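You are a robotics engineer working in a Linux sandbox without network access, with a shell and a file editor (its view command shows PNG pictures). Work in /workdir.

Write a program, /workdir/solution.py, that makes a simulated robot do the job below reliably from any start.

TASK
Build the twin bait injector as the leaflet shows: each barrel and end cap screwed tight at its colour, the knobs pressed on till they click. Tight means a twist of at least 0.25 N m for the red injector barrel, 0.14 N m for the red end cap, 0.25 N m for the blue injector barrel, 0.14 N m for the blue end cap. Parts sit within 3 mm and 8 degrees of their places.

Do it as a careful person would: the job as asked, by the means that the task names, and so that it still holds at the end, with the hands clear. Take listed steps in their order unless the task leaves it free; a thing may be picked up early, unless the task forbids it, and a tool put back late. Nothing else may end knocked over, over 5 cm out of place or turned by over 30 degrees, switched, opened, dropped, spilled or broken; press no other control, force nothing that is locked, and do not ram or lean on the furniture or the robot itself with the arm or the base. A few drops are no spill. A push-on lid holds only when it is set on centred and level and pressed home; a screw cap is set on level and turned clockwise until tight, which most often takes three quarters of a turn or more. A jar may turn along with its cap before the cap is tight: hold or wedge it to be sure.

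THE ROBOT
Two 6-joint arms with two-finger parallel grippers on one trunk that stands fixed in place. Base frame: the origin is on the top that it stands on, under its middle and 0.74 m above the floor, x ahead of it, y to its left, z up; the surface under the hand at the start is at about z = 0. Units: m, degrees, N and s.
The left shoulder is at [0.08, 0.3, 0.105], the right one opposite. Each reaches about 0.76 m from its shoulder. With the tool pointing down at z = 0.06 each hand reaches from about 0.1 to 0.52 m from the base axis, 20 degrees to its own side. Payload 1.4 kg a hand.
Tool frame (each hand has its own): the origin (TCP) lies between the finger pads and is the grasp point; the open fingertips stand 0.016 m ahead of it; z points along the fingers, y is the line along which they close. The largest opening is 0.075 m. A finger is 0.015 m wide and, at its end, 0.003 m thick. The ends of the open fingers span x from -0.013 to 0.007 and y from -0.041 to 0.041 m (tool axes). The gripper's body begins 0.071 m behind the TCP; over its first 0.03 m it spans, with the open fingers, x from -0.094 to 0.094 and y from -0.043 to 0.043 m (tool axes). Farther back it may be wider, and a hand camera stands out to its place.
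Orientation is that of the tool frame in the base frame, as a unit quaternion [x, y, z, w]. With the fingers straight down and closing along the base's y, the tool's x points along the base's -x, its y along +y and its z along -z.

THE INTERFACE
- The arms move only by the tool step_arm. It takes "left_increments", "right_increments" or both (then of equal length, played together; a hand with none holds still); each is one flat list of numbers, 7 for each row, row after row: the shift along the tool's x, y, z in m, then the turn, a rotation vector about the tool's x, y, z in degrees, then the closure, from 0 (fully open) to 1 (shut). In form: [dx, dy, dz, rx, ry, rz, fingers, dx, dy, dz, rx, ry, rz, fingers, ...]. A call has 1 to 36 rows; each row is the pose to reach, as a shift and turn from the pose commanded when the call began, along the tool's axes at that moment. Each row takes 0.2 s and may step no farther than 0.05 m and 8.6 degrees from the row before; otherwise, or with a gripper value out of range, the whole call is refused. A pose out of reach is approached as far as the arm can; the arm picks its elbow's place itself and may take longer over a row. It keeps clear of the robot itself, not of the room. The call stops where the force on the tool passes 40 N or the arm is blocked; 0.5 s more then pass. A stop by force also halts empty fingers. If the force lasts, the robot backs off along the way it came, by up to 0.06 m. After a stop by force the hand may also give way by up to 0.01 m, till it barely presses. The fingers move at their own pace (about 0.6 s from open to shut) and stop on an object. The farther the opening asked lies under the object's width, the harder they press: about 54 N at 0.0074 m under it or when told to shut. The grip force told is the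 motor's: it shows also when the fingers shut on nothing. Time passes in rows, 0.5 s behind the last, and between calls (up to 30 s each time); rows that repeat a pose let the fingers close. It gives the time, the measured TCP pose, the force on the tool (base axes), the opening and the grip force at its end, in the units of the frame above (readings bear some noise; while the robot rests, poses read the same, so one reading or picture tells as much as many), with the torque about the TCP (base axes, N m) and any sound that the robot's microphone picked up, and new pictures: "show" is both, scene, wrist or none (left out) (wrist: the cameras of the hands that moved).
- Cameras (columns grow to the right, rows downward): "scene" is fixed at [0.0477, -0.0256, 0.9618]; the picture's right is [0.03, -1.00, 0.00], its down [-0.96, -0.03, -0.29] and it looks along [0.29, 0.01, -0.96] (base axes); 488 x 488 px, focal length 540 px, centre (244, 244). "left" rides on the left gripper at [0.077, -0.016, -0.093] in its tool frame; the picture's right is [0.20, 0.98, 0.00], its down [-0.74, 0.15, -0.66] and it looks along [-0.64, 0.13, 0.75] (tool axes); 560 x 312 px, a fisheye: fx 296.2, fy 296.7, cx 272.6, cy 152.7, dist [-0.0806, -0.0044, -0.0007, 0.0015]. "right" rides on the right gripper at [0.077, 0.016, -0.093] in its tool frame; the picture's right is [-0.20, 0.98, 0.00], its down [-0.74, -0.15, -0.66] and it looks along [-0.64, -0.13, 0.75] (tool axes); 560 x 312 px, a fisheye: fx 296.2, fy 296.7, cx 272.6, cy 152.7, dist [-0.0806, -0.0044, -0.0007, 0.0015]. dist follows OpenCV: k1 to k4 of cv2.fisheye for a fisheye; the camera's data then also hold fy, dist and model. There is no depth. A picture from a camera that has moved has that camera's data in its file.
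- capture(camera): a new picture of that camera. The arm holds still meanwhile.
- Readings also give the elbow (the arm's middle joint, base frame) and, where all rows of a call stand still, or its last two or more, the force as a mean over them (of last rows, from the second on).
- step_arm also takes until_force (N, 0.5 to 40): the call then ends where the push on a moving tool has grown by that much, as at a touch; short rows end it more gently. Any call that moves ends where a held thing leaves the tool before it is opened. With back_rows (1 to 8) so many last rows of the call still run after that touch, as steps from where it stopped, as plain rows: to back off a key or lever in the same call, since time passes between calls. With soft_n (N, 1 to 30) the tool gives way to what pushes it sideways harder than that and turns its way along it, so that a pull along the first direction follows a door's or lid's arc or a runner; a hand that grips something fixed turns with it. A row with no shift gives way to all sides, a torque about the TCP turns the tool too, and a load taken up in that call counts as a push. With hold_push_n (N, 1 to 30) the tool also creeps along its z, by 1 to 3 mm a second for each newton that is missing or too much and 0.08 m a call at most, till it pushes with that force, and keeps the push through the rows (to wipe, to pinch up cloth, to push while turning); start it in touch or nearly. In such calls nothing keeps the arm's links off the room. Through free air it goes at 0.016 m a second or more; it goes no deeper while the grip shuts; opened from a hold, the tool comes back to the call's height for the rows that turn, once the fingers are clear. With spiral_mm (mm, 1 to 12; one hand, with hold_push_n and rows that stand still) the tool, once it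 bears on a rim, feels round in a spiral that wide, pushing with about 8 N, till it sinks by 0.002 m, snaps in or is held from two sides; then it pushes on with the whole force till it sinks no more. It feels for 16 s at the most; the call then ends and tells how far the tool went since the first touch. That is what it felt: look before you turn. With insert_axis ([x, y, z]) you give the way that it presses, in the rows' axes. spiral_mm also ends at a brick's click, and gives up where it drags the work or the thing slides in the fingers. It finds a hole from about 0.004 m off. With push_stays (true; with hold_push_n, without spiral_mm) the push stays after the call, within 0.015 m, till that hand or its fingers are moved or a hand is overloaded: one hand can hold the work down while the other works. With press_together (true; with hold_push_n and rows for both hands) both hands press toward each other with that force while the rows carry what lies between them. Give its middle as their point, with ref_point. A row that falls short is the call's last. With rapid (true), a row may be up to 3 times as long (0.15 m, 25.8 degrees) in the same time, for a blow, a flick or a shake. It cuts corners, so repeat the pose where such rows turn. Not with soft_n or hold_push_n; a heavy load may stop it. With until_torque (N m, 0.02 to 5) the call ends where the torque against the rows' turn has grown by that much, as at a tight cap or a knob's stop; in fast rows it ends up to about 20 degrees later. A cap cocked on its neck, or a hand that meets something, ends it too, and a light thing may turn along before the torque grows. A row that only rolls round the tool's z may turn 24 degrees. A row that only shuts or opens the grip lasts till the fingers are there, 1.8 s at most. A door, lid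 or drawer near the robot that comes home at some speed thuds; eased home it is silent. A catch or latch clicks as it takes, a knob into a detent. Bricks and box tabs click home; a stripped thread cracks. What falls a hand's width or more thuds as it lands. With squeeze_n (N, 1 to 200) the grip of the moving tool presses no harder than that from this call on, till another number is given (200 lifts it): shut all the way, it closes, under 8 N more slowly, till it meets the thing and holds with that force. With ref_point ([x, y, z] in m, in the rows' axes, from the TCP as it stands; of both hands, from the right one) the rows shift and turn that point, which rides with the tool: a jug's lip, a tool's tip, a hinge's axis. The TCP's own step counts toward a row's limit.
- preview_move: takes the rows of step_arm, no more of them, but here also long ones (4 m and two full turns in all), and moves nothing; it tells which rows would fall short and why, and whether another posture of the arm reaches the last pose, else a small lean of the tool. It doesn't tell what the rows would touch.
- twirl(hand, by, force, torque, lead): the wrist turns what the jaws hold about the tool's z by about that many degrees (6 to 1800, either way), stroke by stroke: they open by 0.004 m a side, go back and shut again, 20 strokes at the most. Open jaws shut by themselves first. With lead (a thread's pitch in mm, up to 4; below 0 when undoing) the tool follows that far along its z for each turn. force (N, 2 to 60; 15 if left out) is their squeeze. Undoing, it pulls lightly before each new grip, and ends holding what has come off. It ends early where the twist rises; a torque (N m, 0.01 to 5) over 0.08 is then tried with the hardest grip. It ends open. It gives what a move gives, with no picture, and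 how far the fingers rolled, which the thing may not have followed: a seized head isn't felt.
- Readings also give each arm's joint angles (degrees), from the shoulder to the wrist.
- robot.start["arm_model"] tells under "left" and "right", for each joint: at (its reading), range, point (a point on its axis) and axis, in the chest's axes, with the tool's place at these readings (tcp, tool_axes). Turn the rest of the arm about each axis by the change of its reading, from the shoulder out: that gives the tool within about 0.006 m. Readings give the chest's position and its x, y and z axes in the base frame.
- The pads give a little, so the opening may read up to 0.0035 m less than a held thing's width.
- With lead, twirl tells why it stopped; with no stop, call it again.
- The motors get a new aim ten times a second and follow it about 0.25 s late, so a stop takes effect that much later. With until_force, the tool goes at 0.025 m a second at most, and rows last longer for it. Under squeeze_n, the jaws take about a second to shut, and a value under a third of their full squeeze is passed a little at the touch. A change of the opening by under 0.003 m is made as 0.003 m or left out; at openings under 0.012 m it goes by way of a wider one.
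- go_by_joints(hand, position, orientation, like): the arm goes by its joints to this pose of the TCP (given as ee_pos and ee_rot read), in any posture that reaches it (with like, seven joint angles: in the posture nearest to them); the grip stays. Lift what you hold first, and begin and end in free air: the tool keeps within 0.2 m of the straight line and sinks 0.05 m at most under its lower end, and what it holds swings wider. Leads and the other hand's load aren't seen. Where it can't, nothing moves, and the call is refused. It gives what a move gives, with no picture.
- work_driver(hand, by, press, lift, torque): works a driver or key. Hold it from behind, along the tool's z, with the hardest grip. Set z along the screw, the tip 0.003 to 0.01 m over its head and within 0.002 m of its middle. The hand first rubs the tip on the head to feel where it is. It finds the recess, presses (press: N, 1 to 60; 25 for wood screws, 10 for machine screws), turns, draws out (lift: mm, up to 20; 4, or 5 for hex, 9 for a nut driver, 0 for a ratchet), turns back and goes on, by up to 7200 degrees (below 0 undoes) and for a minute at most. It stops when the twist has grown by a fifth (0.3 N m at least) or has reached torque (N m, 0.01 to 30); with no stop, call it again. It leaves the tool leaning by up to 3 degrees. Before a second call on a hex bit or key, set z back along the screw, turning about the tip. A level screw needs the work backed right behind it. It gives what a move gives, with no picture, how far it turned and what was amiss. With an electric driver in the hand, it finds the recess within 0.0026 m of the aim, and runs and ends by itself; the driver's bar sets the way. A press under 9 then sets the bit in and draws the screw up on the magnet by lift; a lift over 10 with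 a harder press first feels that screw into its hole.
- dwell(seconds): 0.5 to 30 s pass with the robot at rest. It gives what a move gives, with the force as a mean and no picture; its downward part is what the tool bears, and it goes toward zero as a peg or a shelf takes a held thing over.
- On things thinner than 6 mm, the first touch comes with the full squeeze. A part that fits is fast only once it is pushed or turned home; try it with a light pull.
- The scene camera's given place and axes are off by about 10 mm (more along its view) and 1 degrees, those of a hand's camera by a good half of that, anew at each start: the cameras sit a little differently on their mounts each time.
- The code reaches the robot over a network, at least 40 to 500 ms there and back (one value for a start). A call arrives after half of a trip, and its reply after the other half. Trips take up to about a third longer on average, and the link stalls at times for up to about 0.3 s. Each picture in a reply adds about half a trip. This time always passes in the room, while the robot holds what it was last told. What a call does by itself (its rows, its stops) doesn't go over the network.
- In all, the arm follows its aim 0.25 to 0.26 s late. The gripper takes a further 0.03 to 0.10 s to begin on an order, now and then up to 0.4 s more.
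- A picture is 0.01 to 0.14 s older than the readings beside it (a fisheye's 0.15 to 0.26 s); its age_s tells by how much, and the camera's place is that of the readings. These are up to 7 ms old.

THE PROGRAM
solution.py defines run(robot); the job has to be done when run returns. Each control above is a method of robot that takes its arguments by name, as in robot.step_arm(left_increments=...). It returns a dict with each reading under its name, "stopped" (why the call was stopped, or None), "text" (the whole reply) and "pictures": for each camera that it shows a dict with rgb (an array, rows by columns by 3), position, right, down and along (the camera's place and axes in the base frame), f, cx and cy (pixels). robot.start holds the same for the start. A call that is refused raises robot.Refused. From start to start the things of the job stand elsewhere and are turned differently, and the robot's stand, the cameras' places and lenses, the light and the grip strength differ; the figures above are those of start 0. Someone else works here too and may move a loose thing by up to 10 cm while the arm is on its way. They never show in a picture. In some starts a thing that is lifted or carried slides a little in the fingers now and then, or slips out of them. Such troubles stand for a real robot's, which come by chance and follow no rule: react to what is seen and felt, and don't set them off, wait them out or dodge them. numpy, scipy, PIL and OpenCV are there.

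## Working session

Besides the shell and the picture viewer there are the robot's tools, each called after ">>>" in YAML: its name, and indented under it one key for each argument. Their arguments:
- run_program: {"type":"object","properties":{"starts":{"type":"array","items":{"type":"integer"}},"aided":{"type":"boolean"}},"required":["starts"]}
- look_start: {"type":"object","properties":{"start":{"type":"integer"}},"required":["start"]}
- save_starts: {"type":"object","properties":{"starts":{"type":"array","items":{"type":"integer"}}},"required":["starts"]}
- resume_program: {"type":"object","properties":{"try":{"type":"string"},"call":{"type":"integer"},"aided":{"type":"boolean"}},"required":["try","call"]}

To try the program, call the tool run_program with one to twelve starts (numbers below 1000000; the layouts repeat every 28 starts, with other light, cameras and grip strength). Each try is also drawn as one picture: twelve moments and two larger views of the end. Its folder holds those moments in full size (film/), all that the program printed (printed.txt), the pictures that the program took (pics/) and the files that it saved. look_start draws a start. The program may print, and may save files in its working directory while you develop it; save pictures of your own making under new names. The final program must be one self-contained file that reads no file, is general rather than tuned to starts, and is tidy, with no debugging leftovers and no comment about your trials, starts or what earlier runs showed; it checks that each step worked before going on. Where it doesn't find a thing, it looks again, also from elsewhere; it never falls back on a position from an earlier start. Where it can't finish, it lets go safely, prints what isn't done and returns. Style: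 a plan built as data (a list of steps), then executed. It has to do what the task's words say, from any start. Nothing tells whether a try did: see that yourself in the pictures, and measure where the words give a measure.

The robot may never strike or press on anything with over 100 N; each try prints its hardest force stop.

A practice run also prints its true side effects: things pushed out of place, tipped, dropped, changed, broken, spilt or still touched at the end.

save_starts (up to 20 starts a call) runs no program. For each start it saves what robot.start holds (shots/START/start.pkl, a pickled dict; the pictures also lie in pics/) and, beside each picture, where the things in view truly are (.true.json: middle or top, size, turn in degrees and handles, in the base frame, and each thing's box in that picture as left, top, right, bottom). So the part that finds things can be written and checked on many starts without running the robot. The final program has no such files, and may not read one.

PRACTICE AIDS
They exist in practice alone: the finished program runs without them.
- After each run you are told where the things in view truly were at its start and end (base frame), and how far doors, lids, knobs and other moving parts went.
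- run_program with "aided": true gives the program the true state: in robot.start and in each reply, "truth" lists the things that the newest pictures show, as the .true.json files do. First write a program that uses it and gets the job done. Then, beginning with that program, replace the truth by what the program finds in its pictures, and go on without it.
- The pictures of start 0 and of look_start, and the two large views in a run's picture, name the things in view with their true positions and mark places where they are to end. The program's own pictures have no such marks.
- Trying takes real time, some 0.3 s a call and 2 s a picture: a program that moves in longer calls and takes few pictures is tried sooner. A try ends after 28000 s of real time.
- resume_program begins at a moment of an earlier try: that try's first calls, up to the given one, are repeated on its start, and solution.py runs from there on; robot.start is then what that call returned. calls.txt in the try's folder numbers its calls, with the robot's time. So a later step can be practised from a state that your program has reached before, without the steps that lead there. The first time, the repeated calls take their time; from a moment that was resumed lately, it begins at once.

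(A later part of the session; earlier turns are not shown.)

```bash
cd /workdir; ls; ls src dev runs; wc -l src/*.py
```

```text
dev
pics
runs
shots
solution.py
src
start0
v
dev:
blockfit.py
blockfit2.py
cal1.py
dims.py
e1.py
e2.py
e3.py
e4.py
e5.py
e6.py
e7.py
exp_base.py
fingerfit.py
kin0.py
kinfit.py
layouts.py
logwrap.py
mont.py
noise.py
off.py
stiff.py
util.py
vis0.py

runs:
003_start24
004_start0
005_start24
006_start11
006_start16
006_start24
007_start0
008_start24
008_start5
009_start5
010_start5
011_start5
012_start12
012_start2
012_start5

src:
a_geo.py
b_shapes.py
c_vision.py
d_calib.py
e_find.py
  162 src/a_geo.py
  136 src/b_shapes.py
  192 src/c_vision.py
  146 src/d_calib.py
   55 src/e_find.py
  691 total
```

```bash
cd /workdir; cat src/a_geo.py src/b_shapes.py
```

```text
"""Builds the twin bait injector with two arms, guided by the two hand cameras.

Lengths are in millimetres, angles in degrees, poses are 4 x 4 matrices.
"""
import cv2
import numpy as np
from scipy.spatial import ConvexHull
from scipy.spatial.transform import Rotation


class Failure(Exception):
    """A try at a step did not work."""


# ---------------------------------------------------------------- poses

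UP = np.array([0.0, 0.0, 1.0])


def shift(x=0.0, y=0.0, z=0.0):
    x, y, z = np.broadcast_arrays(x, y, z)
    pose = np.tile(np.eye(4), x.shape + (1, 1))
    pose[..., 0, 3], pose[..., 1, 3], pose[..., 2, 3] = x, y, z
    return pose


def turn(axis, angle):
    angle = np.radians(angle)
    pose = np.tile(np.eye(4), np.shape(angle) + (1, 1))
    i, j = (axis + 1) % 3, (axis + 2) % 3
    pose[..., i, i] = pose[..., j, j] = np.cos(angle)
    pose[..., j, i], pose[..., i, j] = np.sin(angle), -np.sin(angle)
    return pose


def rx(angle):
    return turn(0, angle)


def ry(angle):
    return turn(1, angle)


def rz(angle):
    return turn(2, angle)


def frame(axes, origin):
    pose = np.eye(4)
    pose[:3, :3], pose[:3, 3] = axes, origin
    return pose


def twist(vector):
    """The pose with this shift and rotation vector."""
    vector = np.asarray(vector, float)
    flat = vector.reshape(-1, 6)
    pose = shift(*flat[:, :3].T)
    pose[:, :3, :3] = Rotation.from_rotvec(np.radians(flat[:, 3:])).as_matrix()
    return pose.reshape(vector.shape[:-1] + (4, 4))


def untwist(pose):
    flat = pose.reshape(-1, 4, 4)
    spin = np.degrees(Rotation.from_matrix(flat[:, :3, :3]).as_rotvec())
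    return np.hstack([flat[:, :3, 3], spin]).reshape(pose.shape[:-2] + (6,))


def inv(pose):
    return np.linalg.inv(pose)


def apply(pose, points):
    points = np.asarray(points, float)
    if points.ndim == 1:
        return pose[..., :3, :3] @ points + pose[..., :3, 3]
    return points @ np.swapaxes(pose[..., :3, :3], -1, -2) + pose[..., None, :3, 3]


def norm(vector):
    return np.linalg.norm(vector, axis=-1)


def unit(vector):
    return vector / (norm(vector)[..., None] + 1e-12)


def angle_between(a, b):
    return np.degrees(np.arccos(np.clip(np.sum(unit(a) * unit(b), -1), -1, 1)))


def heading(vector):
    return np.degrees(np.arctan2(vector[..., 1], vector[..., 0]))


def wrap(angle):
    return (angle + 180) % 360 - 180


# ---------------------------------------------------------------- arm geometry

SIDES = {"left": 1, "right": -1}
DOWN = ry(180)
LOWER = np.array([-140, -88, 2, -88, -88, -118.0])
UPPER = np.array([140, 118, 175, 88, 88, 118.0])
JOINT_AXES = (2, 1, 1, 1, 0, 2)
FLANGE_TO_TOOL = shift(-44, 0, -166.3) @ DOWN


def chain(side, q):
    """The frames of the six joints and of the tool."""
    q = np.moveaxis(np.asarray(q, float), -1, 0)
    steps = [shift(60, 300 * side, 105) @ rz(q[0]), shift(x=20) @ ry(q[1]), shift(z=264) @ ry(q[2] - 90),
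             shift(245, 0, 60) @ ry(q[3] - 90), shift(z=-74) @ rx(q[4]), rz(q[5]), FLANGE_TO_TOOL]
    frames = steps[:1]
    for step in steps[1:]:
        frames.append(frames[-1] @ step)
    return frames


def forward(side, q):
    return chain(side, q)[-1]


def inverse(side, tool):
    """Joint angles for a tool pose; NaN where the arm is too short."""
    flange = tool @ inv(FLANGE_TO_TOOL)
    wrist = flange[..., :3, 3] - [60, 300 * side, 105]
    swing = heading(wrist)
    local = rz(-swing) @ flange
    pitch = np.arctan2(local[..., 0, 2], local[..., 2, 2])
    lean = -np.arcsin(np.clip(local[..., 1, 2], -1, 1))
    roll = np.arctan2(local[..., 1, 0], local[..., 1, 1])
    out = norm(wrist[..., :2]) - 20 + 74 * np.sin(pitch)
    up = wrist[..., 2] + 74 * np.cos(pitch)
    upper, fore = 264.0, np.hypot(245, 60)
    cosine = (out ** 2 + up ** 2 - upper ** 2 - fore ** 2) / (2 * upper * fore)
    bend = np.arccos(np.where(np.abs(cosine) < 1, cosine, np.nan))
    shoulder = np.arctan2(out, up) - np.arctan2(fore * np.sin(bend), upper + fore * np.cos(bend))
    elbow = bend + np.arctan2(60, 245)
    angles = np.degrees([shoulder, elbow, pitch + np.pi - shoulder - elbow, lean, roll])
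    return np.stack([swing, *angles], -1)


def joint_room(q):
    """How far the joints are from their nearest limit."""
    return np.nan_to_num(np.minimum(q - LOWER, UPPER - q), nan=-90).min(-1)


def joint_torques(side, q, point, force, torque=(0, 0, 0)):
    """What a load at a point amounts to at each joint, in N m."""
    frames = chain(side, q)
    return np.stack([np.sum((np.cross(point - f[..., :3, 3], force) / 1000 + torque) * f[..., :3, axis], -1)
                     for f, axis in zip(frames, JOINT_AXES)], -1)


def weight_torques(side, q):
    """Roughly what the arm's own weight puts on each joint, in N m."""
    frames = chain(side, q)
    masses = [(1, (0, 0, 132), 1.3), (2, (122, 0, 30), 1.0), (3, (0, 0, -74), 0.45), (5, (0, 0, -60), 0.9)]
    return sum(joint_torques(side, q, apply(frames[link], place), -9.8 * mass * UP) * (np.arange(6) <= link)
               for link, place, mass in masses)


# ---------------------------------------------------------------- shapes


def circle(radius, z, x=0.0, y=0.0):
    count = 48 if radius > 10 else 32 if radius > 4 else 16
    angle = np.arange(count) * 2 * np.pi / count
    radius = radius / np.sqrt(np.cos(np.pi / count))
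    return np.stack([x + radius * np.cos(angle), y + radius * np.sin(angle), np.full(count, float(z))], 1)


def rectangle(x0, x1, y0, y1, z):
    return np.array([[x0, y0, z], [x1, y0, z], [x1, y1, z], [x0, y1, z]], float)


def box(x0, x1, y0, y1, z0, z1):
    return np.vstack([rectangle(x0, x1, y0, y1, z0), rectangle(x0, x1, y0, y1, z1)])


def lathe(*profile, x=0.0, y=0.0):
    """A convex body of revolution from (radius, height) pairs."""
    widest = max(radius for radius, _ in profile)
    return np.vstack([circle(widest, z) * [radius / widest, radius / widest, 1] for radius, z in profile]) + [x, y, 0]


def cylinder(radius, z0, z1, x=0.0, y=0.0):
    return lathe((radius, z0), (radius, z1), x=x, y=y)


def along(a, b, spacing):
    count = max(1, round(norm(b - a) / spacing))
    return a + (b - a) * ((np.arange(count) + 0.5) / count)[:, None]


class Shape:
    """Convex solids, and the edges by which a camera knows them.

    Loops are further edges on a top (+1) or bottom (-1) face, such as the rim of a hole or a
    painted patch, each with the colour that it encloses if that is a dependable one.
    """

    def __init__(self, solids, colour=None, loops=(), edged=None, spacing=3.0):
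        self.solids, self.colour = solids, colour
        self.corners = np.vstack(solids)
        self.centre = (self.corners.min(0) + self.corners.max(0)) / 2
        self.radius = norm(self.corners - self.centre).max()
        hulls = [ConvexHull(solid) for solid in solids]
        planes = [np.unique(hull.equations.round(5), axis=0) for hull in hulls]
        self.planes = np.vstack(planes)
        self.first_plane = np.cumsum([0] + [len(p) for p in planes[:-1]])
        edges = []
        for hull in hulls[:edged]:
            for face, others in enumerate(hull.neighbors):
                for corner, other in enumerate(others):
                    one, two = hull.equations[face, :3], hull.equations[other, :3]
                    if other > face and one @ two < 0.9999:
                        a, b = hull.points[np.delete(hull.simplices[face], corner)]
                        edges.append((a, b, one, two, one + two, one @ two < 0.9, ""))
        for loop, facing, inside in loops:
            for a, b in zip(loop, np.roll(loop, -1, 0)):
                edges.append((a, b, facing * UP, facing * UP, np.cross(b - a, UP), True, inside))
        samples = [(point, unit(b - a), one, two, unit(out), sharp, inside)
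                   for a, b, one, two, out, sharp, inside in edges for point in along(a, b, spacing)]
        if samples:
            self.points, self.tangents, self.one, self.two, self.outward, self.sharp, self.inside = (
                np.array(column) for column in zip(*samples))

    def distance(self, points):
        """No more than the distance of the points from the shape; below zero inside it."""
        heights = points @ self.planes[:, :3].T + self.planes[:, 3]
        return np.maximum.reduceat(heights, self.first_plane, axis=-1).min(-1)

    def hides(self, points, eye, grow=0.0, start=0.0):
        """Whether the lines from the points to the eye pass through the shape."""
        height = points @ self.planes[:, :3].T + self.planes[:, 3] - grow
        slope = (eye - points) @ self.planes[:, :3].T
        crossing = -height / np.where(np.abs(slope) < 1e-9, 1e-9, slope)
        enter = np.maximum.reduceat(np.where(slope < -1e-9, crossing, -np.inf), self.first_plane, axis=1)
        leave = np.minimum.reduceat(np.where(slope < -1e-9, np.inf, crossing), self.first_plane, axis=1)
        return (np.maximum(enter, start) < np.minimum(leave, 1)).any(1)


BOSS_X, BOSS_TOP, BODY_TOP, BOARD_TOP = 34.25, 48.0, 33.1, 12.0

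BLOCK = Shape(
    [box(-80, 80, -49.9, 49.9, 0, 9.4), box(-58.5, 58.5, -24.5, 24.5, 0, BODY_TOP), box(-6, 6, -44, 0, 14, 27),
     cylinder(12, 30, BOSS_TOP, x=-BOSS_X), cylinder(12, 30, BOSS_TOP, x=BOSS_X)],
    "grey",
    [(rectangle(-80, 80, -49.9, 49.9, 9.4), 1, "off table"), (rectangle(-58.5, 58.5, -24.5, 24.5, BODY_TOP), 1, ""),
     (rectangle(-58, -27.85, -46.2, -30, 9.4), 1, "red patch"), (rectangle(27.85, 58, -46.2, -30, 9.4), 1, "blue patch"),
     (circle(6.15, BOSS_TOP, x=-BOSS_X), 1, ""), (circle(6.15, BOSS_TOP, x=BOSS_X), 1, "")],
    edged=0, spacing=4.0)


def board_shape(side):
    """A parts board with its pegs, sockets and rests."""
    inner, outer = 38 * side, -38 * side
    fittings = [(16, 22, inner, 88), (10, 24, inner, -35), (3, 22, inner, 26),
                (11, 24, outer, 88), (16, 24, outer, 26), (15, 24, outer, -35)]
    return Shape([box(-75, 75, -117.5, 117.5, 0, BOARD_TOP), box(-45, 45, -100, -84, 0, 20)]
                 + [cylinder(radius, 0, top, x, y) for radius, top, x, y in fittings], "off table", edged=1, spacing=6.0)


def barrel_shape(colour):
    return Shape([cylinder(16.5, 0, 85), cylinder(18, 28, 42), cylinder(19.5, 40, 43)], colour,
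                 [(circle(13.5, 85), 1, ""), (circle(13.5, 0), -1, "")])


def cap_shape(colour):
    return Shape([cylinder(21, 0, 16)], colour, [(circle(6.5, 16), 1, ""), (circle(17.5, 0), -1, "")])


INSERT = Shape([cylinder(9, 12, 19), cylinder(5.25, 0, 13)], "brass",
               [(circle(2, 19), 1, ""), (circle(2, 0), -1, "")], spacing=2.0)
RING = Shape([cylinder(18, 0, 4)], "orange", [(circle(13.5, 4), 1, ""), (circle(13.5, 0), -1, "")])
ROD = Shape([cylinder(12.5, 0, 12), cylinder(5, 11, 96), cylinder(3, 95, 110)], "pale")
KNOB = Shape([lathe((8, 0), (12, 4), (12, 17), (8, 21))], "black", [(circle(3.5, 0), -1, "")], spacing=2.0)
BRACE = Shape([np.vstack([cylinder(22, 0, 8, x=x) for x in (-34, 34)])], "dark",
              [(circle(18, z, x=x), facing, "") for x in (-34, 34) for z, facing in ((8, 1), (0, -1))])
LINK = Shape([box(-46, 46, -10, 10, 0, 8)], "pale",
             [(circle(4, z, x=x), facing, "") for x in (-34, 34) for z, facing in ((8, 1), (0, -1))])

# The finger on the tool's +y side with the jaws shut: its outline as the camera sees it, and its two halves.
FINGER_OUTLINE = np.array([(-53.2, 2.75, -38.2), (-25.65, 0.7, -8), (-5.14, -0.02, 14.87), (5.71, 0.28, 15.61),
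                           (6.45, 2.83, 15.89), (6.71, 7.62, -12.11), (6.75, 23.4, -50)])
FINGER_TIP = np.array([(-5.2, 0, 15.5), (6.4, 0, 15.9), (-5.2, 2.9, 15.5), (6.5, 2.9, 15.9),
                       (-29.5, 0.7, -12), (6.7, 0.3, -12), (-29.5, 7.6, -12), (6.7, 7.6, -12)])
FINGER_ROOT = np.vstack([FINGER_TIP[4:], [(-60, 3.3, -45.7), (-60, 22, -45.7), (6.8, 23.4, -50),
                                          (-93, 4, -62), (-93, 27, -62), (-93, 4, -72), (-93, 27, -72),
                                          (6.8, 3, -72), (6.8, 27, -72)]])
FINGERS = {side: Shape([FINGER_TIP * [1, side, 1], FINGER_ROOT * [1, side, 1]], edged=0) for side in (1, -1)}


def fingers_at(tool, opening):
    return [(shape, tool @ shift(y=side * opening / 2)) for side, shape in FINGERS.items()]
```

```bash
cd /workdir; cat src/c_vision.py src/d_calib.py src/e_find.py
```

```text
# ---------------------------------------------------------------- pictures

MOUNTS = {name: frame(np.array([[0.2029 * side, -0.7385, -0.6430], [0.9792, 0.1530 * side, 0.1333 * side],
                                [0.0, -0.6567, 0.7542]]), (77.5, -16.05 * side, -93.9))
          for name, side in SIDES.items()}
TABLE_GREEN = np.array([0.308, 0.378, 0.314])


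def ramp(value, zero, one):
    return np.clip((value - zero) / (one - zero), 0, 1)


def sample(image, uv, smooth=cv2.INTER_LINEAR):
    """The image's values at these pixel positions."""
    flat = np.asarray(uv, np.float32).reshape(-1, 2)
    padded = np.zeros((-(-len(flat) // 1024) * 1024 or 1024, 2), np.float32)
    padded[:len(flat)] = flat
    values = cv2.remap(image, padded.reshape(-1, 1024, 2), None, smooth, borderMode=cv2.BORDER_REPLICATE)
    return values.reshape((-1,) + image.shape[2:])[:len(flat)].reshape(uv.shape[:-1] + image.shape[2:])


def table_cast(rgb):
    """The gains that give the table its usual green, or None if little of it shows."""
    pixels = rgb[::4, ::4].reshape(-1, 3).astype(float)
    share = pixels / (pixels.sum(1, keepdims=True) + 1)
    table = (share[:, 1] - share[:, [0, 2]].mean(1) > 0.05) & (share[:, 2] > 0.25) & (pixels[:, 1] > 60)
    return TABLE_GREEN / np.median(share[table], 0) if table.mean() > 0.15 else None


class Shot:
    """A hand camera's picture, with the state of the arm that took it."""

    def __init__(self, picture, name, aim, opening, gains):
        self.name, self.opening = name, opening
        self.rgb = (picture["rgb"] * gains).astype(np.float32)
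        self.focal, self.middle = np.array([picture["f"], picture["fy"]]), np.array([picture["cx"], picture["cy"]])
        self.distortion = np.array(picture["dist"], float)
        told = frame(np.transpose([picture[k] for k in ("right", "down", "along")]), np.array(picture["position"]) * 1000)
        self.q = inverse(SIDES[name], told @ inv(MOUNTS[name]))
        self.strain = aim - self.q
        self.tool = self.camera = None
        self.layers = {}

    def project(self, points):
        """Pixel positions of points given in the camera's frame."""
        off_axis = np.hypot(points[..., 0], points[..., 1]) + 1e-9
        angle = np.minimum(np.arctan2(off_axis, points[..., 2]), 1.5)
        square = angle * angle
        k1, k2, k3, k4 = self.distortion
        scale = angle * (1 + square * (k1 + square * (k2 + square * (k3 + square * k4)))) / off_axis
        return points[..., :2] * scale[..., None] * self.focal + self.middle

    def pixels(self, points):
        return self.project(apply(inv(self.camera), points))

    def in_frame(self, uv):
        """Clear of the picture's border, its dark corners and the gripper's body."""
        return (uv[..., 1] > 3) & (uv[..., 1] < 268) & (norm(uv - self.middle) < 268)

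    def layer(self, name):
        """How much each pixel looks like this colour, from 0 to 1."""
        if name not in self.layers:
            self.layers[name] = self.clear_view() if name == "clear" else self.likeness(name).astype(np.float32)
        return self.layers[name]

    def clear_view(self):
        rows, columns = np.indices(self.rgb.shape[:2])
        clear = self.in_frame(np.stack([columns, rows], -1)).astype(np.uint8)
        for shape, pose in fingers_at(self.tool, self.opening):
            for solid in shape.solids:
                a, b = apply(pose, solid)[:, None], apply(pose, solid)[None]
                outline = self.pixels(np.vstack([a + (b - a) * t for t in (0, 0.25, 0.5)]).reshape(-1, 3))
                cv2.fillConvexPoly(clear, cv2.convexHull(outline.round().astype(np.int32)), 0)
        return cv2.erode(clear, np.ones((5, 5))).astype(np.float32)

    def likeness(self, name):
        if "hsv" not in self.layers:
            self.layers["hsv"] = cv2.cvtColor(cv2.GaussianBlur(self.rgb, (0, 0), 0.7) + 2, cv2.COLOR_RGB2HSV)
        hue, saturation, value = np.moveaxis(self.layers["hsv"], -1, 0)

        def near(wanted, width, soft):
            return ramp(np.abs(wrap(hue - wanted)), width + soft, width)

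        if name == "table":
            return near(135, 32, 14) * ramp(saturation, 0.11, 0.19)
        if name == "off table":
            return 1 - self.layer("table")
        if name == "wood":
            return near(34, 12, 14) * ramp(saturation, 0.22, 0.34) * ramp(saturation, 0.76, 0.66)
        if name == "brass":
            return near(45, 9, 6) * ramp(saturation, 0.58, 0.7)
        if name == "orange":
            return near(18, 7, 5) * ramp(saturation, 0.56, 0.7)
        if name == "red":
            return near(357, 10, 10) * ramp(saturation, 0.35, 0.6)
        if name == "blue":
            return near(220, 14, 14) * ramp(saturation, 0.55, 0.72)
        if name == "red patch":
            return near(357, 14, 12) * ramp(saturation, 0.25, 0.5)
        if name == "blue patch":
            return near(220, 16, 14) * ramp(saturation, 0.25, 0.5)
        plain = ramp(saturation, 0.24, 0.13)
        if name in ("black", "dark"):
            brightest = 85 if name == "black" else 115
            return np.maximum(plain, ramp(value, 34, 22)) * ramp(value, brightest + 25, brightest)
        return plain * ramp(value, 55, 85)

    def visible_edges(self, shape, view, others):
        """The shape's edge samples in sight, and which of them border on the background."""
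        eye = inv(view)[:3, 3]
        sight = eye - shape.points
        one, two = np.sum(shape.one * sight, 1) > 0, np.sum(shape.two * sight, 1) > 0
        chosen = np.flatnonzero((one != two) | (one & two & shape.sharp))
        chosen = chosen[self.in_frame(self.project(apply(view, shape.points[chosen])))]
        chosen = chosen[~shape.hides(shape.points[chosen], eye, grow=-0.15)]
        for other, other_view in others:
            local = inv(other_view) @ view
            middle = apply(other_view, other.centre)
            rays = unit(apply(view, shape.points[chosen]))
            close = np.flatnonzero(norm(np.cross(rays, middle)) < other.radius + 2)
            if len(close):
                hidden = other.hides(apply(local, shape.points[chosen[close]]), apply(local, eye), grow=0.8, start=0.012)
                chosen = np.delete(chosen, close[hidden])
        outline = one[chosen] != two[chosen]
        beside = shape.points[chosen[outline]] + 1.0 * shape.outward[chosen[outline]]
        outline[outline] = ~shape.hides(beside, eye, start=-np.inf)
        return chosen, outline

    def edges(self, shape, view, reach, others):
        """Seeks the shape's edges within reach pixels of where the view (camera from shape) puts them.

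        Gives how each sample moves across its edge with a twist of the shape, how far off its edge
        lies, and how many were sought. A long reach goes by colour, a short one by contrast.
        """
        chosen, outline = self.visible_edges(shape, view, others)
        colours = np.where(outline, shape.colour, shape.inside[chosen])
        if reach > 3:
            chosen, colours = chosen[colours != ""], colours[colours != ""]
        points = shape.points[chosen]
        uv = self.project(apply(view, points))
        moves = np.stack([self.project(apply(view, points + 0.01 * axis)) - uv for axis in np.eye(3)], 2) / 0.01
        tangent = unit(np.einsum("nij,nj->ni", moves, shape.tangents[chosen]))
        normal = tangent[:, ::-1] * [1, -1]
        slope = np.einsum("ni,nij->nj", normal, moves)
        sign = np.where(np.sum(slope * shape.outward[chosen], 1) < 0, -1, 1)[:, None]
        normal, slope = normal * sign, slope * sign
        steps = np.arange(-reach - 1.5, reach + 1.6, 0.5)
        lines = (uv[:, None, None] + steps[:, None] * normal[:, None, None]
                 + np.array([-1, 0, 1])[:, None, None] * tangent[:, None, None])
        if reach > 3:
            profile = np.zeros(lines.shape[::2])
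            for colour in set(colours):
                profile[colours == colour] = sample(self.layer(colour), lines[colours == colour]).mean(1)
            contrast = 40 * (profile[:, :-4] - profile[:, 4:])
            steps = steps[2:-2]
        else:
            profile = sample(self.rgb, lines, cv2.INTER_CUBIC).mean(1)
            contrast = norm(profile[:, 2:] - profile[:, :-2])
            steps = steps[1:-1]
        offset, strength = best_peaks(contrast, steps, reach)
        found = strength > 7
        rows = np.hstack([slope, np.radians(np.cross(points, slope))])
        return rows[found], offset[found], len(chosen)


def best_peaks(contrast, steps, reach):
    """The strongest peak of each profile, nearer ones preferred, to a fraction of a step."""
    before, here, after = contrast[:, :-2], contrast[:, 1:-1], contrast[:, 2:]
    merit = ((here >= before) & (here > after)) * here * np.exp(-0.8 * (steps[1:-1] / reach) ** 2)
    row, best = np.arange(len(contrast)), merit.argmax(1)
    before, here, after = before[row, best], here[row, best], after[row, best]
    offset = steps[1:-1][best] + np.clip(0.25 * (before - after) / np.minimum(before - 2 * here + after, -1e-6), -0.5, 0.5)
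    return offset, np.where(merit[row, best] > 0, here, 0)


def robust_step(groups, prior, away, reach):
    """The change of the unknowns that best fits groups of (rows, offsets), and the information on them.

    The prior is an information matrix; the unknowns now stand `away` from its mean.
    """
    step, information = np.zeros(len(prior)), prior
    for scale in (reach / 2, reach / 4, reach / 6 + 0.1, reach / 8 + 0.15):
        information, pull = prior.copy(), -prior @ away
        for rows, offsets in groups:
            weight = 1 / (1 + ((rows @ step - offsets) / scale) ** 2) / (1 + len(offsets) / 40)
            weight /= (0.25 + reach / 12) ** 2
            information += (rows.T * weight) @ rows
            pull += rows.T @ (weight * offsets)
        step = np.linalg.solve(information, pull)
    return step, information


# ---------------------------------------------------------------- calibration

FRICTION = np.array([0.3, 0.85, 0.8, 0.7, 0.62, 0.52])
LANDMARKS = {"block": BLOCK, "left board": board_shape(1), "right board": board_shape(-1)}


class Calibration:
    """One joint estimate of the arms' errors and of where the block and the boards stand.

    An arm's errors are its joints' offsets, their sag under weight and their play, its base's
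    height and its camera's mount. Every picture that shows a landmark refines them.
    """
    ARM_MEAN = [0] * 6 + [0, 0.04, 0.1, 0.5, 0.7, 0] + [-0.2, -0.03, -0.03, -0.06, -0.08, -0.07] + [0] * 7
    ARM_SIGMA = [1.8] * 6 + [0.001, 0.05, 0.08, 0.3, 0.4, 0.3] + [0.06] * 6 + [2.0] + [4, 4, 6, 0.4, 0.4, 0.4]
    WOBBLE = np.array([0.3, 0.3, 0.3, 0.08, 0.08, 0.08])

    def __init__(self):
        sizes = {"left": 25, "right": 25, **{name: 3 for name in LANDMARKS}}
        ends = np.cumsum(list(sizes.values()))
        self.index = {name: np.arange(end - size, end) for (name, size), end in zip(sizes.items(), ends)}
        self.state, self.covariance = np.zeros(ends[-1]), np.eye(ends[-1])
        for name in SIDES:
            self.reset(name, self.ARM_MEAN, self.ARM_SIGMA)
        self.known = set()

    def reset(self, name, mean, sigma):
        index = self.index[name]
        self.state[index] = mean
        self.covariance[index], self.covariance[:, index] = 0, 0
        self.covariance[index, index] = np.square(sigma)

    def loosen(self, name, sigma):
        self.covariance[self.index[name], self.index[name]] += np.square(sigma)

    def set_landmark(self, name, x, y, yaw, sigma):
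        self.reset(name, (x, y, yaw), sigma)
        self.known.add(name)

    def landmark(self, name, state=None):
        x, y, yaw = (self.state if state is None else state)[..., self.index[name]].T
        return shift(x, y) @ rz(yaw)

    def joint_error(self, name, q, strain, state):
        errors = state[..., self.index[name]]
        return (errors[..., :6] + errors[..., 6:12] * weight_torques(SIDES[name], q)
                + errors[..., 12:18] * np.clip(strain / FRICTION, -1, 1))

    def tool(self, name, q, strain=0.0, state=None):
        """Where the tool truly is at these joint readings."""
        state = self.state if state is None else state
        lift = shift(z=state[..., self.index[name][18]])
        return lift @ forward(SIDES[name], q + self.joint_error(name, q, strain, state))

    def joints(self, name, tool):
        """The joint readings at which the tool truly has this pose."""
        q = inverse(SIDES[name], shift(z=-self.state[self.index[name][18]]) @ tool)
        return q - self.joint_error(name, q, 0.0, self.state)

    def mount(self, name, state=None):
        return MOUNTS[name] @ twist((self.state if state is None else state)[..., self.index[name][19:]])

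    def place(self, shot, state, wobble=np.zeros(6)):
        """The tool's and the camera's pose for a shot; the wobble is what the errors leave unexplained."""
        tool = self.tool(shot.name, shot.q, shot.strain, state) @ twist(wobble)
        return tool, tool @ self.mount(shot.name, state)

    def nearby(self, state):
        """The state itself, then the state with each entry nudged."""
        return state + 1e-3 * np.vstack([np.zeros(len(state)), np.eye(len(state))])

    def fit_fingers(self, shot):
        """Learns the camera's mount from the outline of the dark fingers before a bright background."""
        lines = [(FINGER_OUTLINE * [1, side, 1] + [0, side * shot.opening / 2, 0])[::side] for side in (1, -1)]
        samples = [(p, unit(b - a)) for line in lines for a, b in zip(line, line[1:]) for p in along(a, b, 2.5)]
        points, tangents = (np.array(column) for column in zip(*samples))
        state, prior = self.state.copy(), np.linalg.inv(self.covariance)
        for reach in (30, 20, 10, 5, 3, 2):
            views = inv(self.mount(shot.name, self.nearby(state)))
            uv = shot.project(apply(views, points))
            normal = unit(shot.project(apply(views[0], points + 0.1 * tangents)) - uv[0])[:, ::-1] * [1, -1]
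            steps = np.arange(-reach - 1, reach + 1.1, 0.5)
            profile = sample(shot.rgb, uv[0][:, None] + steps[:, None] * normal[:, None], cv2.INTER_CUBIC).mean(2)
            contrast = profile[:, 2:] - profile[:, :-2]
            if reach > 3:
                contrast *= 600 / (np.maximum(profile[:, :-2], 0) + 10) ** 1.5
            offset, strength = best_peaks(contrast, steps[1:-1], 2 * reach)
            found = (strength > 8) & shot.in_frame(uv[0])
            rows = np.sum((uv[1:] - uv[0]) * normal, 2).T / 1e-3
            step, information = robust_step([(rows[found], offset[found])], prior, state - self.state, reach)
            state += step
        support = np.sum(np.abs(offset[found]) < 1) / shot.in_frame(uv[0]).sum()
        if support > 0.6:
            self.state, self.covariance = state, np.linalg.inv(information)
        return support

    def update(self, shots, things):
        """Fits the landmarks in the shots and settles the shots' poses.

        Things are (shape, pose) that may hide landmarks. Gives, for each landmark that is well in
        sight of a shot, the share of its edges that was found.
        """
        pairs, shares = [], {}
        for shot in shots:
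            shot.tool, shot.camera = self.place(shot, self.state)
            others = [(shape, inv(shot.camera) @ pose) for shape, pose in things + fingers_at(shot.tool, shot.opening)]
            for name in sorted(self.known):
                view = inv(shot.camera) @ self.landmark(name)
                if norm(view[:3, 3]) < 450 and len(shot.visible_edges(LANDMARKS[name], view, others)[0]) > 35:
                    pairs.append((shot, name, others))
        while pairs:
            unknowns, information, found = self.fit_landmarks(shots, pairs)
            shares.update({pair[:2]: share for pair, share in zip(pairs, found)})
            if min(found) > 0.55:
                count = len(self.state)
                self.state, self.covariance = unknowns[:count], np.linalg.inv(information)[:count, :count]
                for shot, wobble in zip(shots, unknowns[count:].reshape(-1, 6)):
                    shot.tool, shot.camera = self.place(shot, self.state, wobble)
                break
            pairs = [pair for pair, share in zip(pairs, found) if share > min(min(found) + 0.1, 0.55)]
        return shares

    def fit_landmarks(self, shots, pairs):
        count = len(self.state)
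        mean = np.concatenate([self.state, np.zeros(6 * len(shots))])
        covariance = np.diag(np.concatenate([np.zeros(count), np.tile(self.WOBBLE ** 2, len(shots))]))
        covariance[:count, :count] = self.covariance
        unknowns, prior = mean.copy(), np.linalg.inv(covariance)

        def measure(shot, name, others, reach):
            columns = np.concatenate([np.arange(count), count + 6 * shots.index(shot) + np.arange(6)])
            states = self.nearby(unknowns[columns])
            views = inv(self.place(shot, states, states[:, count:])[1]) @ self.landmark(name, states)
            change = np.zeros((6, len(unknowns)))
            change[:, columns] = untwist(inv(views[0]) @ views[1:]).T / 1e-3
            rows, offsets, sought = shot.edges(LANDMARKS[name], views[0], reach, others)
            return rows @ change, offsets, sought

        rows = np.vstack([measure(*pair, 6)[0] for pair in pairs])
        doubt = np.sqrt(np.percentile(np.sum(rows @ covariance * rows, 1), 90)) if len(rows) else 10
        for reach in [r for r in (30, 24, 18, 12, 8) if r < 4 * doubt] + [5, 3, 2, 1.5]:
            found = [measure(*pair, reach) for pair in pairs]
            step, information = robust_step([group[:2] for group in found], prior, unknowns - mean, reach)
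            unknowns += step
        return unknowns, information, [np.sum(np.abs(offsets) < 0.7) / max(sought, 30) for _, offsets, sought in found]


# ---------------------------------------------------------------- finding things

CELL = 4.0
GRID = np.stack(np.meshgrid(np.arange(60, 720, CELL), np.arange(-720, 720, CELL), indexing="ij"), -1)


def floor_map(shots, colour, z):
    """How much each place at height z looks like a colour, averaged over the shots that see it."""
    points = np.dstack([GRID, np.full(GRID.shape[:2], z)])
    total, weights = 0.0, 1e-3
    for shot in shots:
        uv, sight = shot.pixels(points), shot.camera[:3, 3] - points
        weight = sample(shot.layer("clear"), uv) * (sight[..., 2] / norm(sight)) ** 3
        total, weights = total + weight * sample(shot.layer(colour), uv), weights + weight
    return (total / weights).astype(np.float32)


def best_placement(shots, patches, allowed=True):
    """Where a flat pattern of (colour, height, weight, outline, hole) fits best: score, x, y and yaw."""
    maps = {(colour, z): floor_map(shots, colour, z) for colour, z, *_ in patches}
    half = int(max(norm(outline[:, :2]).max() for _, _, _, outline, _ in patches) / CELL) + 2
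    best = (-np.inf,)
    for yaw in range(0, 360, 6):
        score = 0.0
        for colour, z, weight, *outlines in patches:
            kernel = np.zeros((2 * half + 1,) * 2, np.float32)
            for outline, value in zip(outlines, (1, 0)):
                if outline is not None:
                    corners = (apply(rz(yaw), outline)[:, 1::-1] / CELL + half) * 16
                    cv2.fillConvexPoly(kernel, corners.round().astype(np.int32), value, shift=4)
            score = score + weight * cv2.filter2D(maps[colour, z], -1, kernel / kernel.sum())
        score = np.where(allowed, score, -np.inf)
        cell = np.unravel_index(score.argmax(), score.shape)
        best = max(best, (score[cell], *GRID[cell], yaw))
    return best


def seek_block(shots):
    base = rectangle(-80, 80, -50, 50, 0)
    return best_placement(shots, [
        ("grey", BODY_TOP, 0.25, rectangle(-56, 56, -22, 22, 0), None),
        ("table", 9, -0.5, base, None),
        ("red patch", 9, 0.25, rectangle(-56, -30, -45, -32, 0), None),
        ("blue patch", 9, 0.25, rectangle(30, 56, -45, -32, 0), None),
        ("table", 9, 0.25, rectangle(-100, 100, -70, 70, 0), base * 1.1)])


def seek_board(shots, side):
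    top = rectangle(-75, 75, -117, 117, 0)
    return best_placement(shots, [
        ("wood", BOARD_TOP, 1.0, top, None),
        ("wood", BOARD_TOP, -1.0, rectangle(-95, 95, -137, 137, 0), top),
        ("orange", 25, 0.3, circle(22, 0, -38 * side, -35), None)], GRID[..., 1] * side > 0)
```

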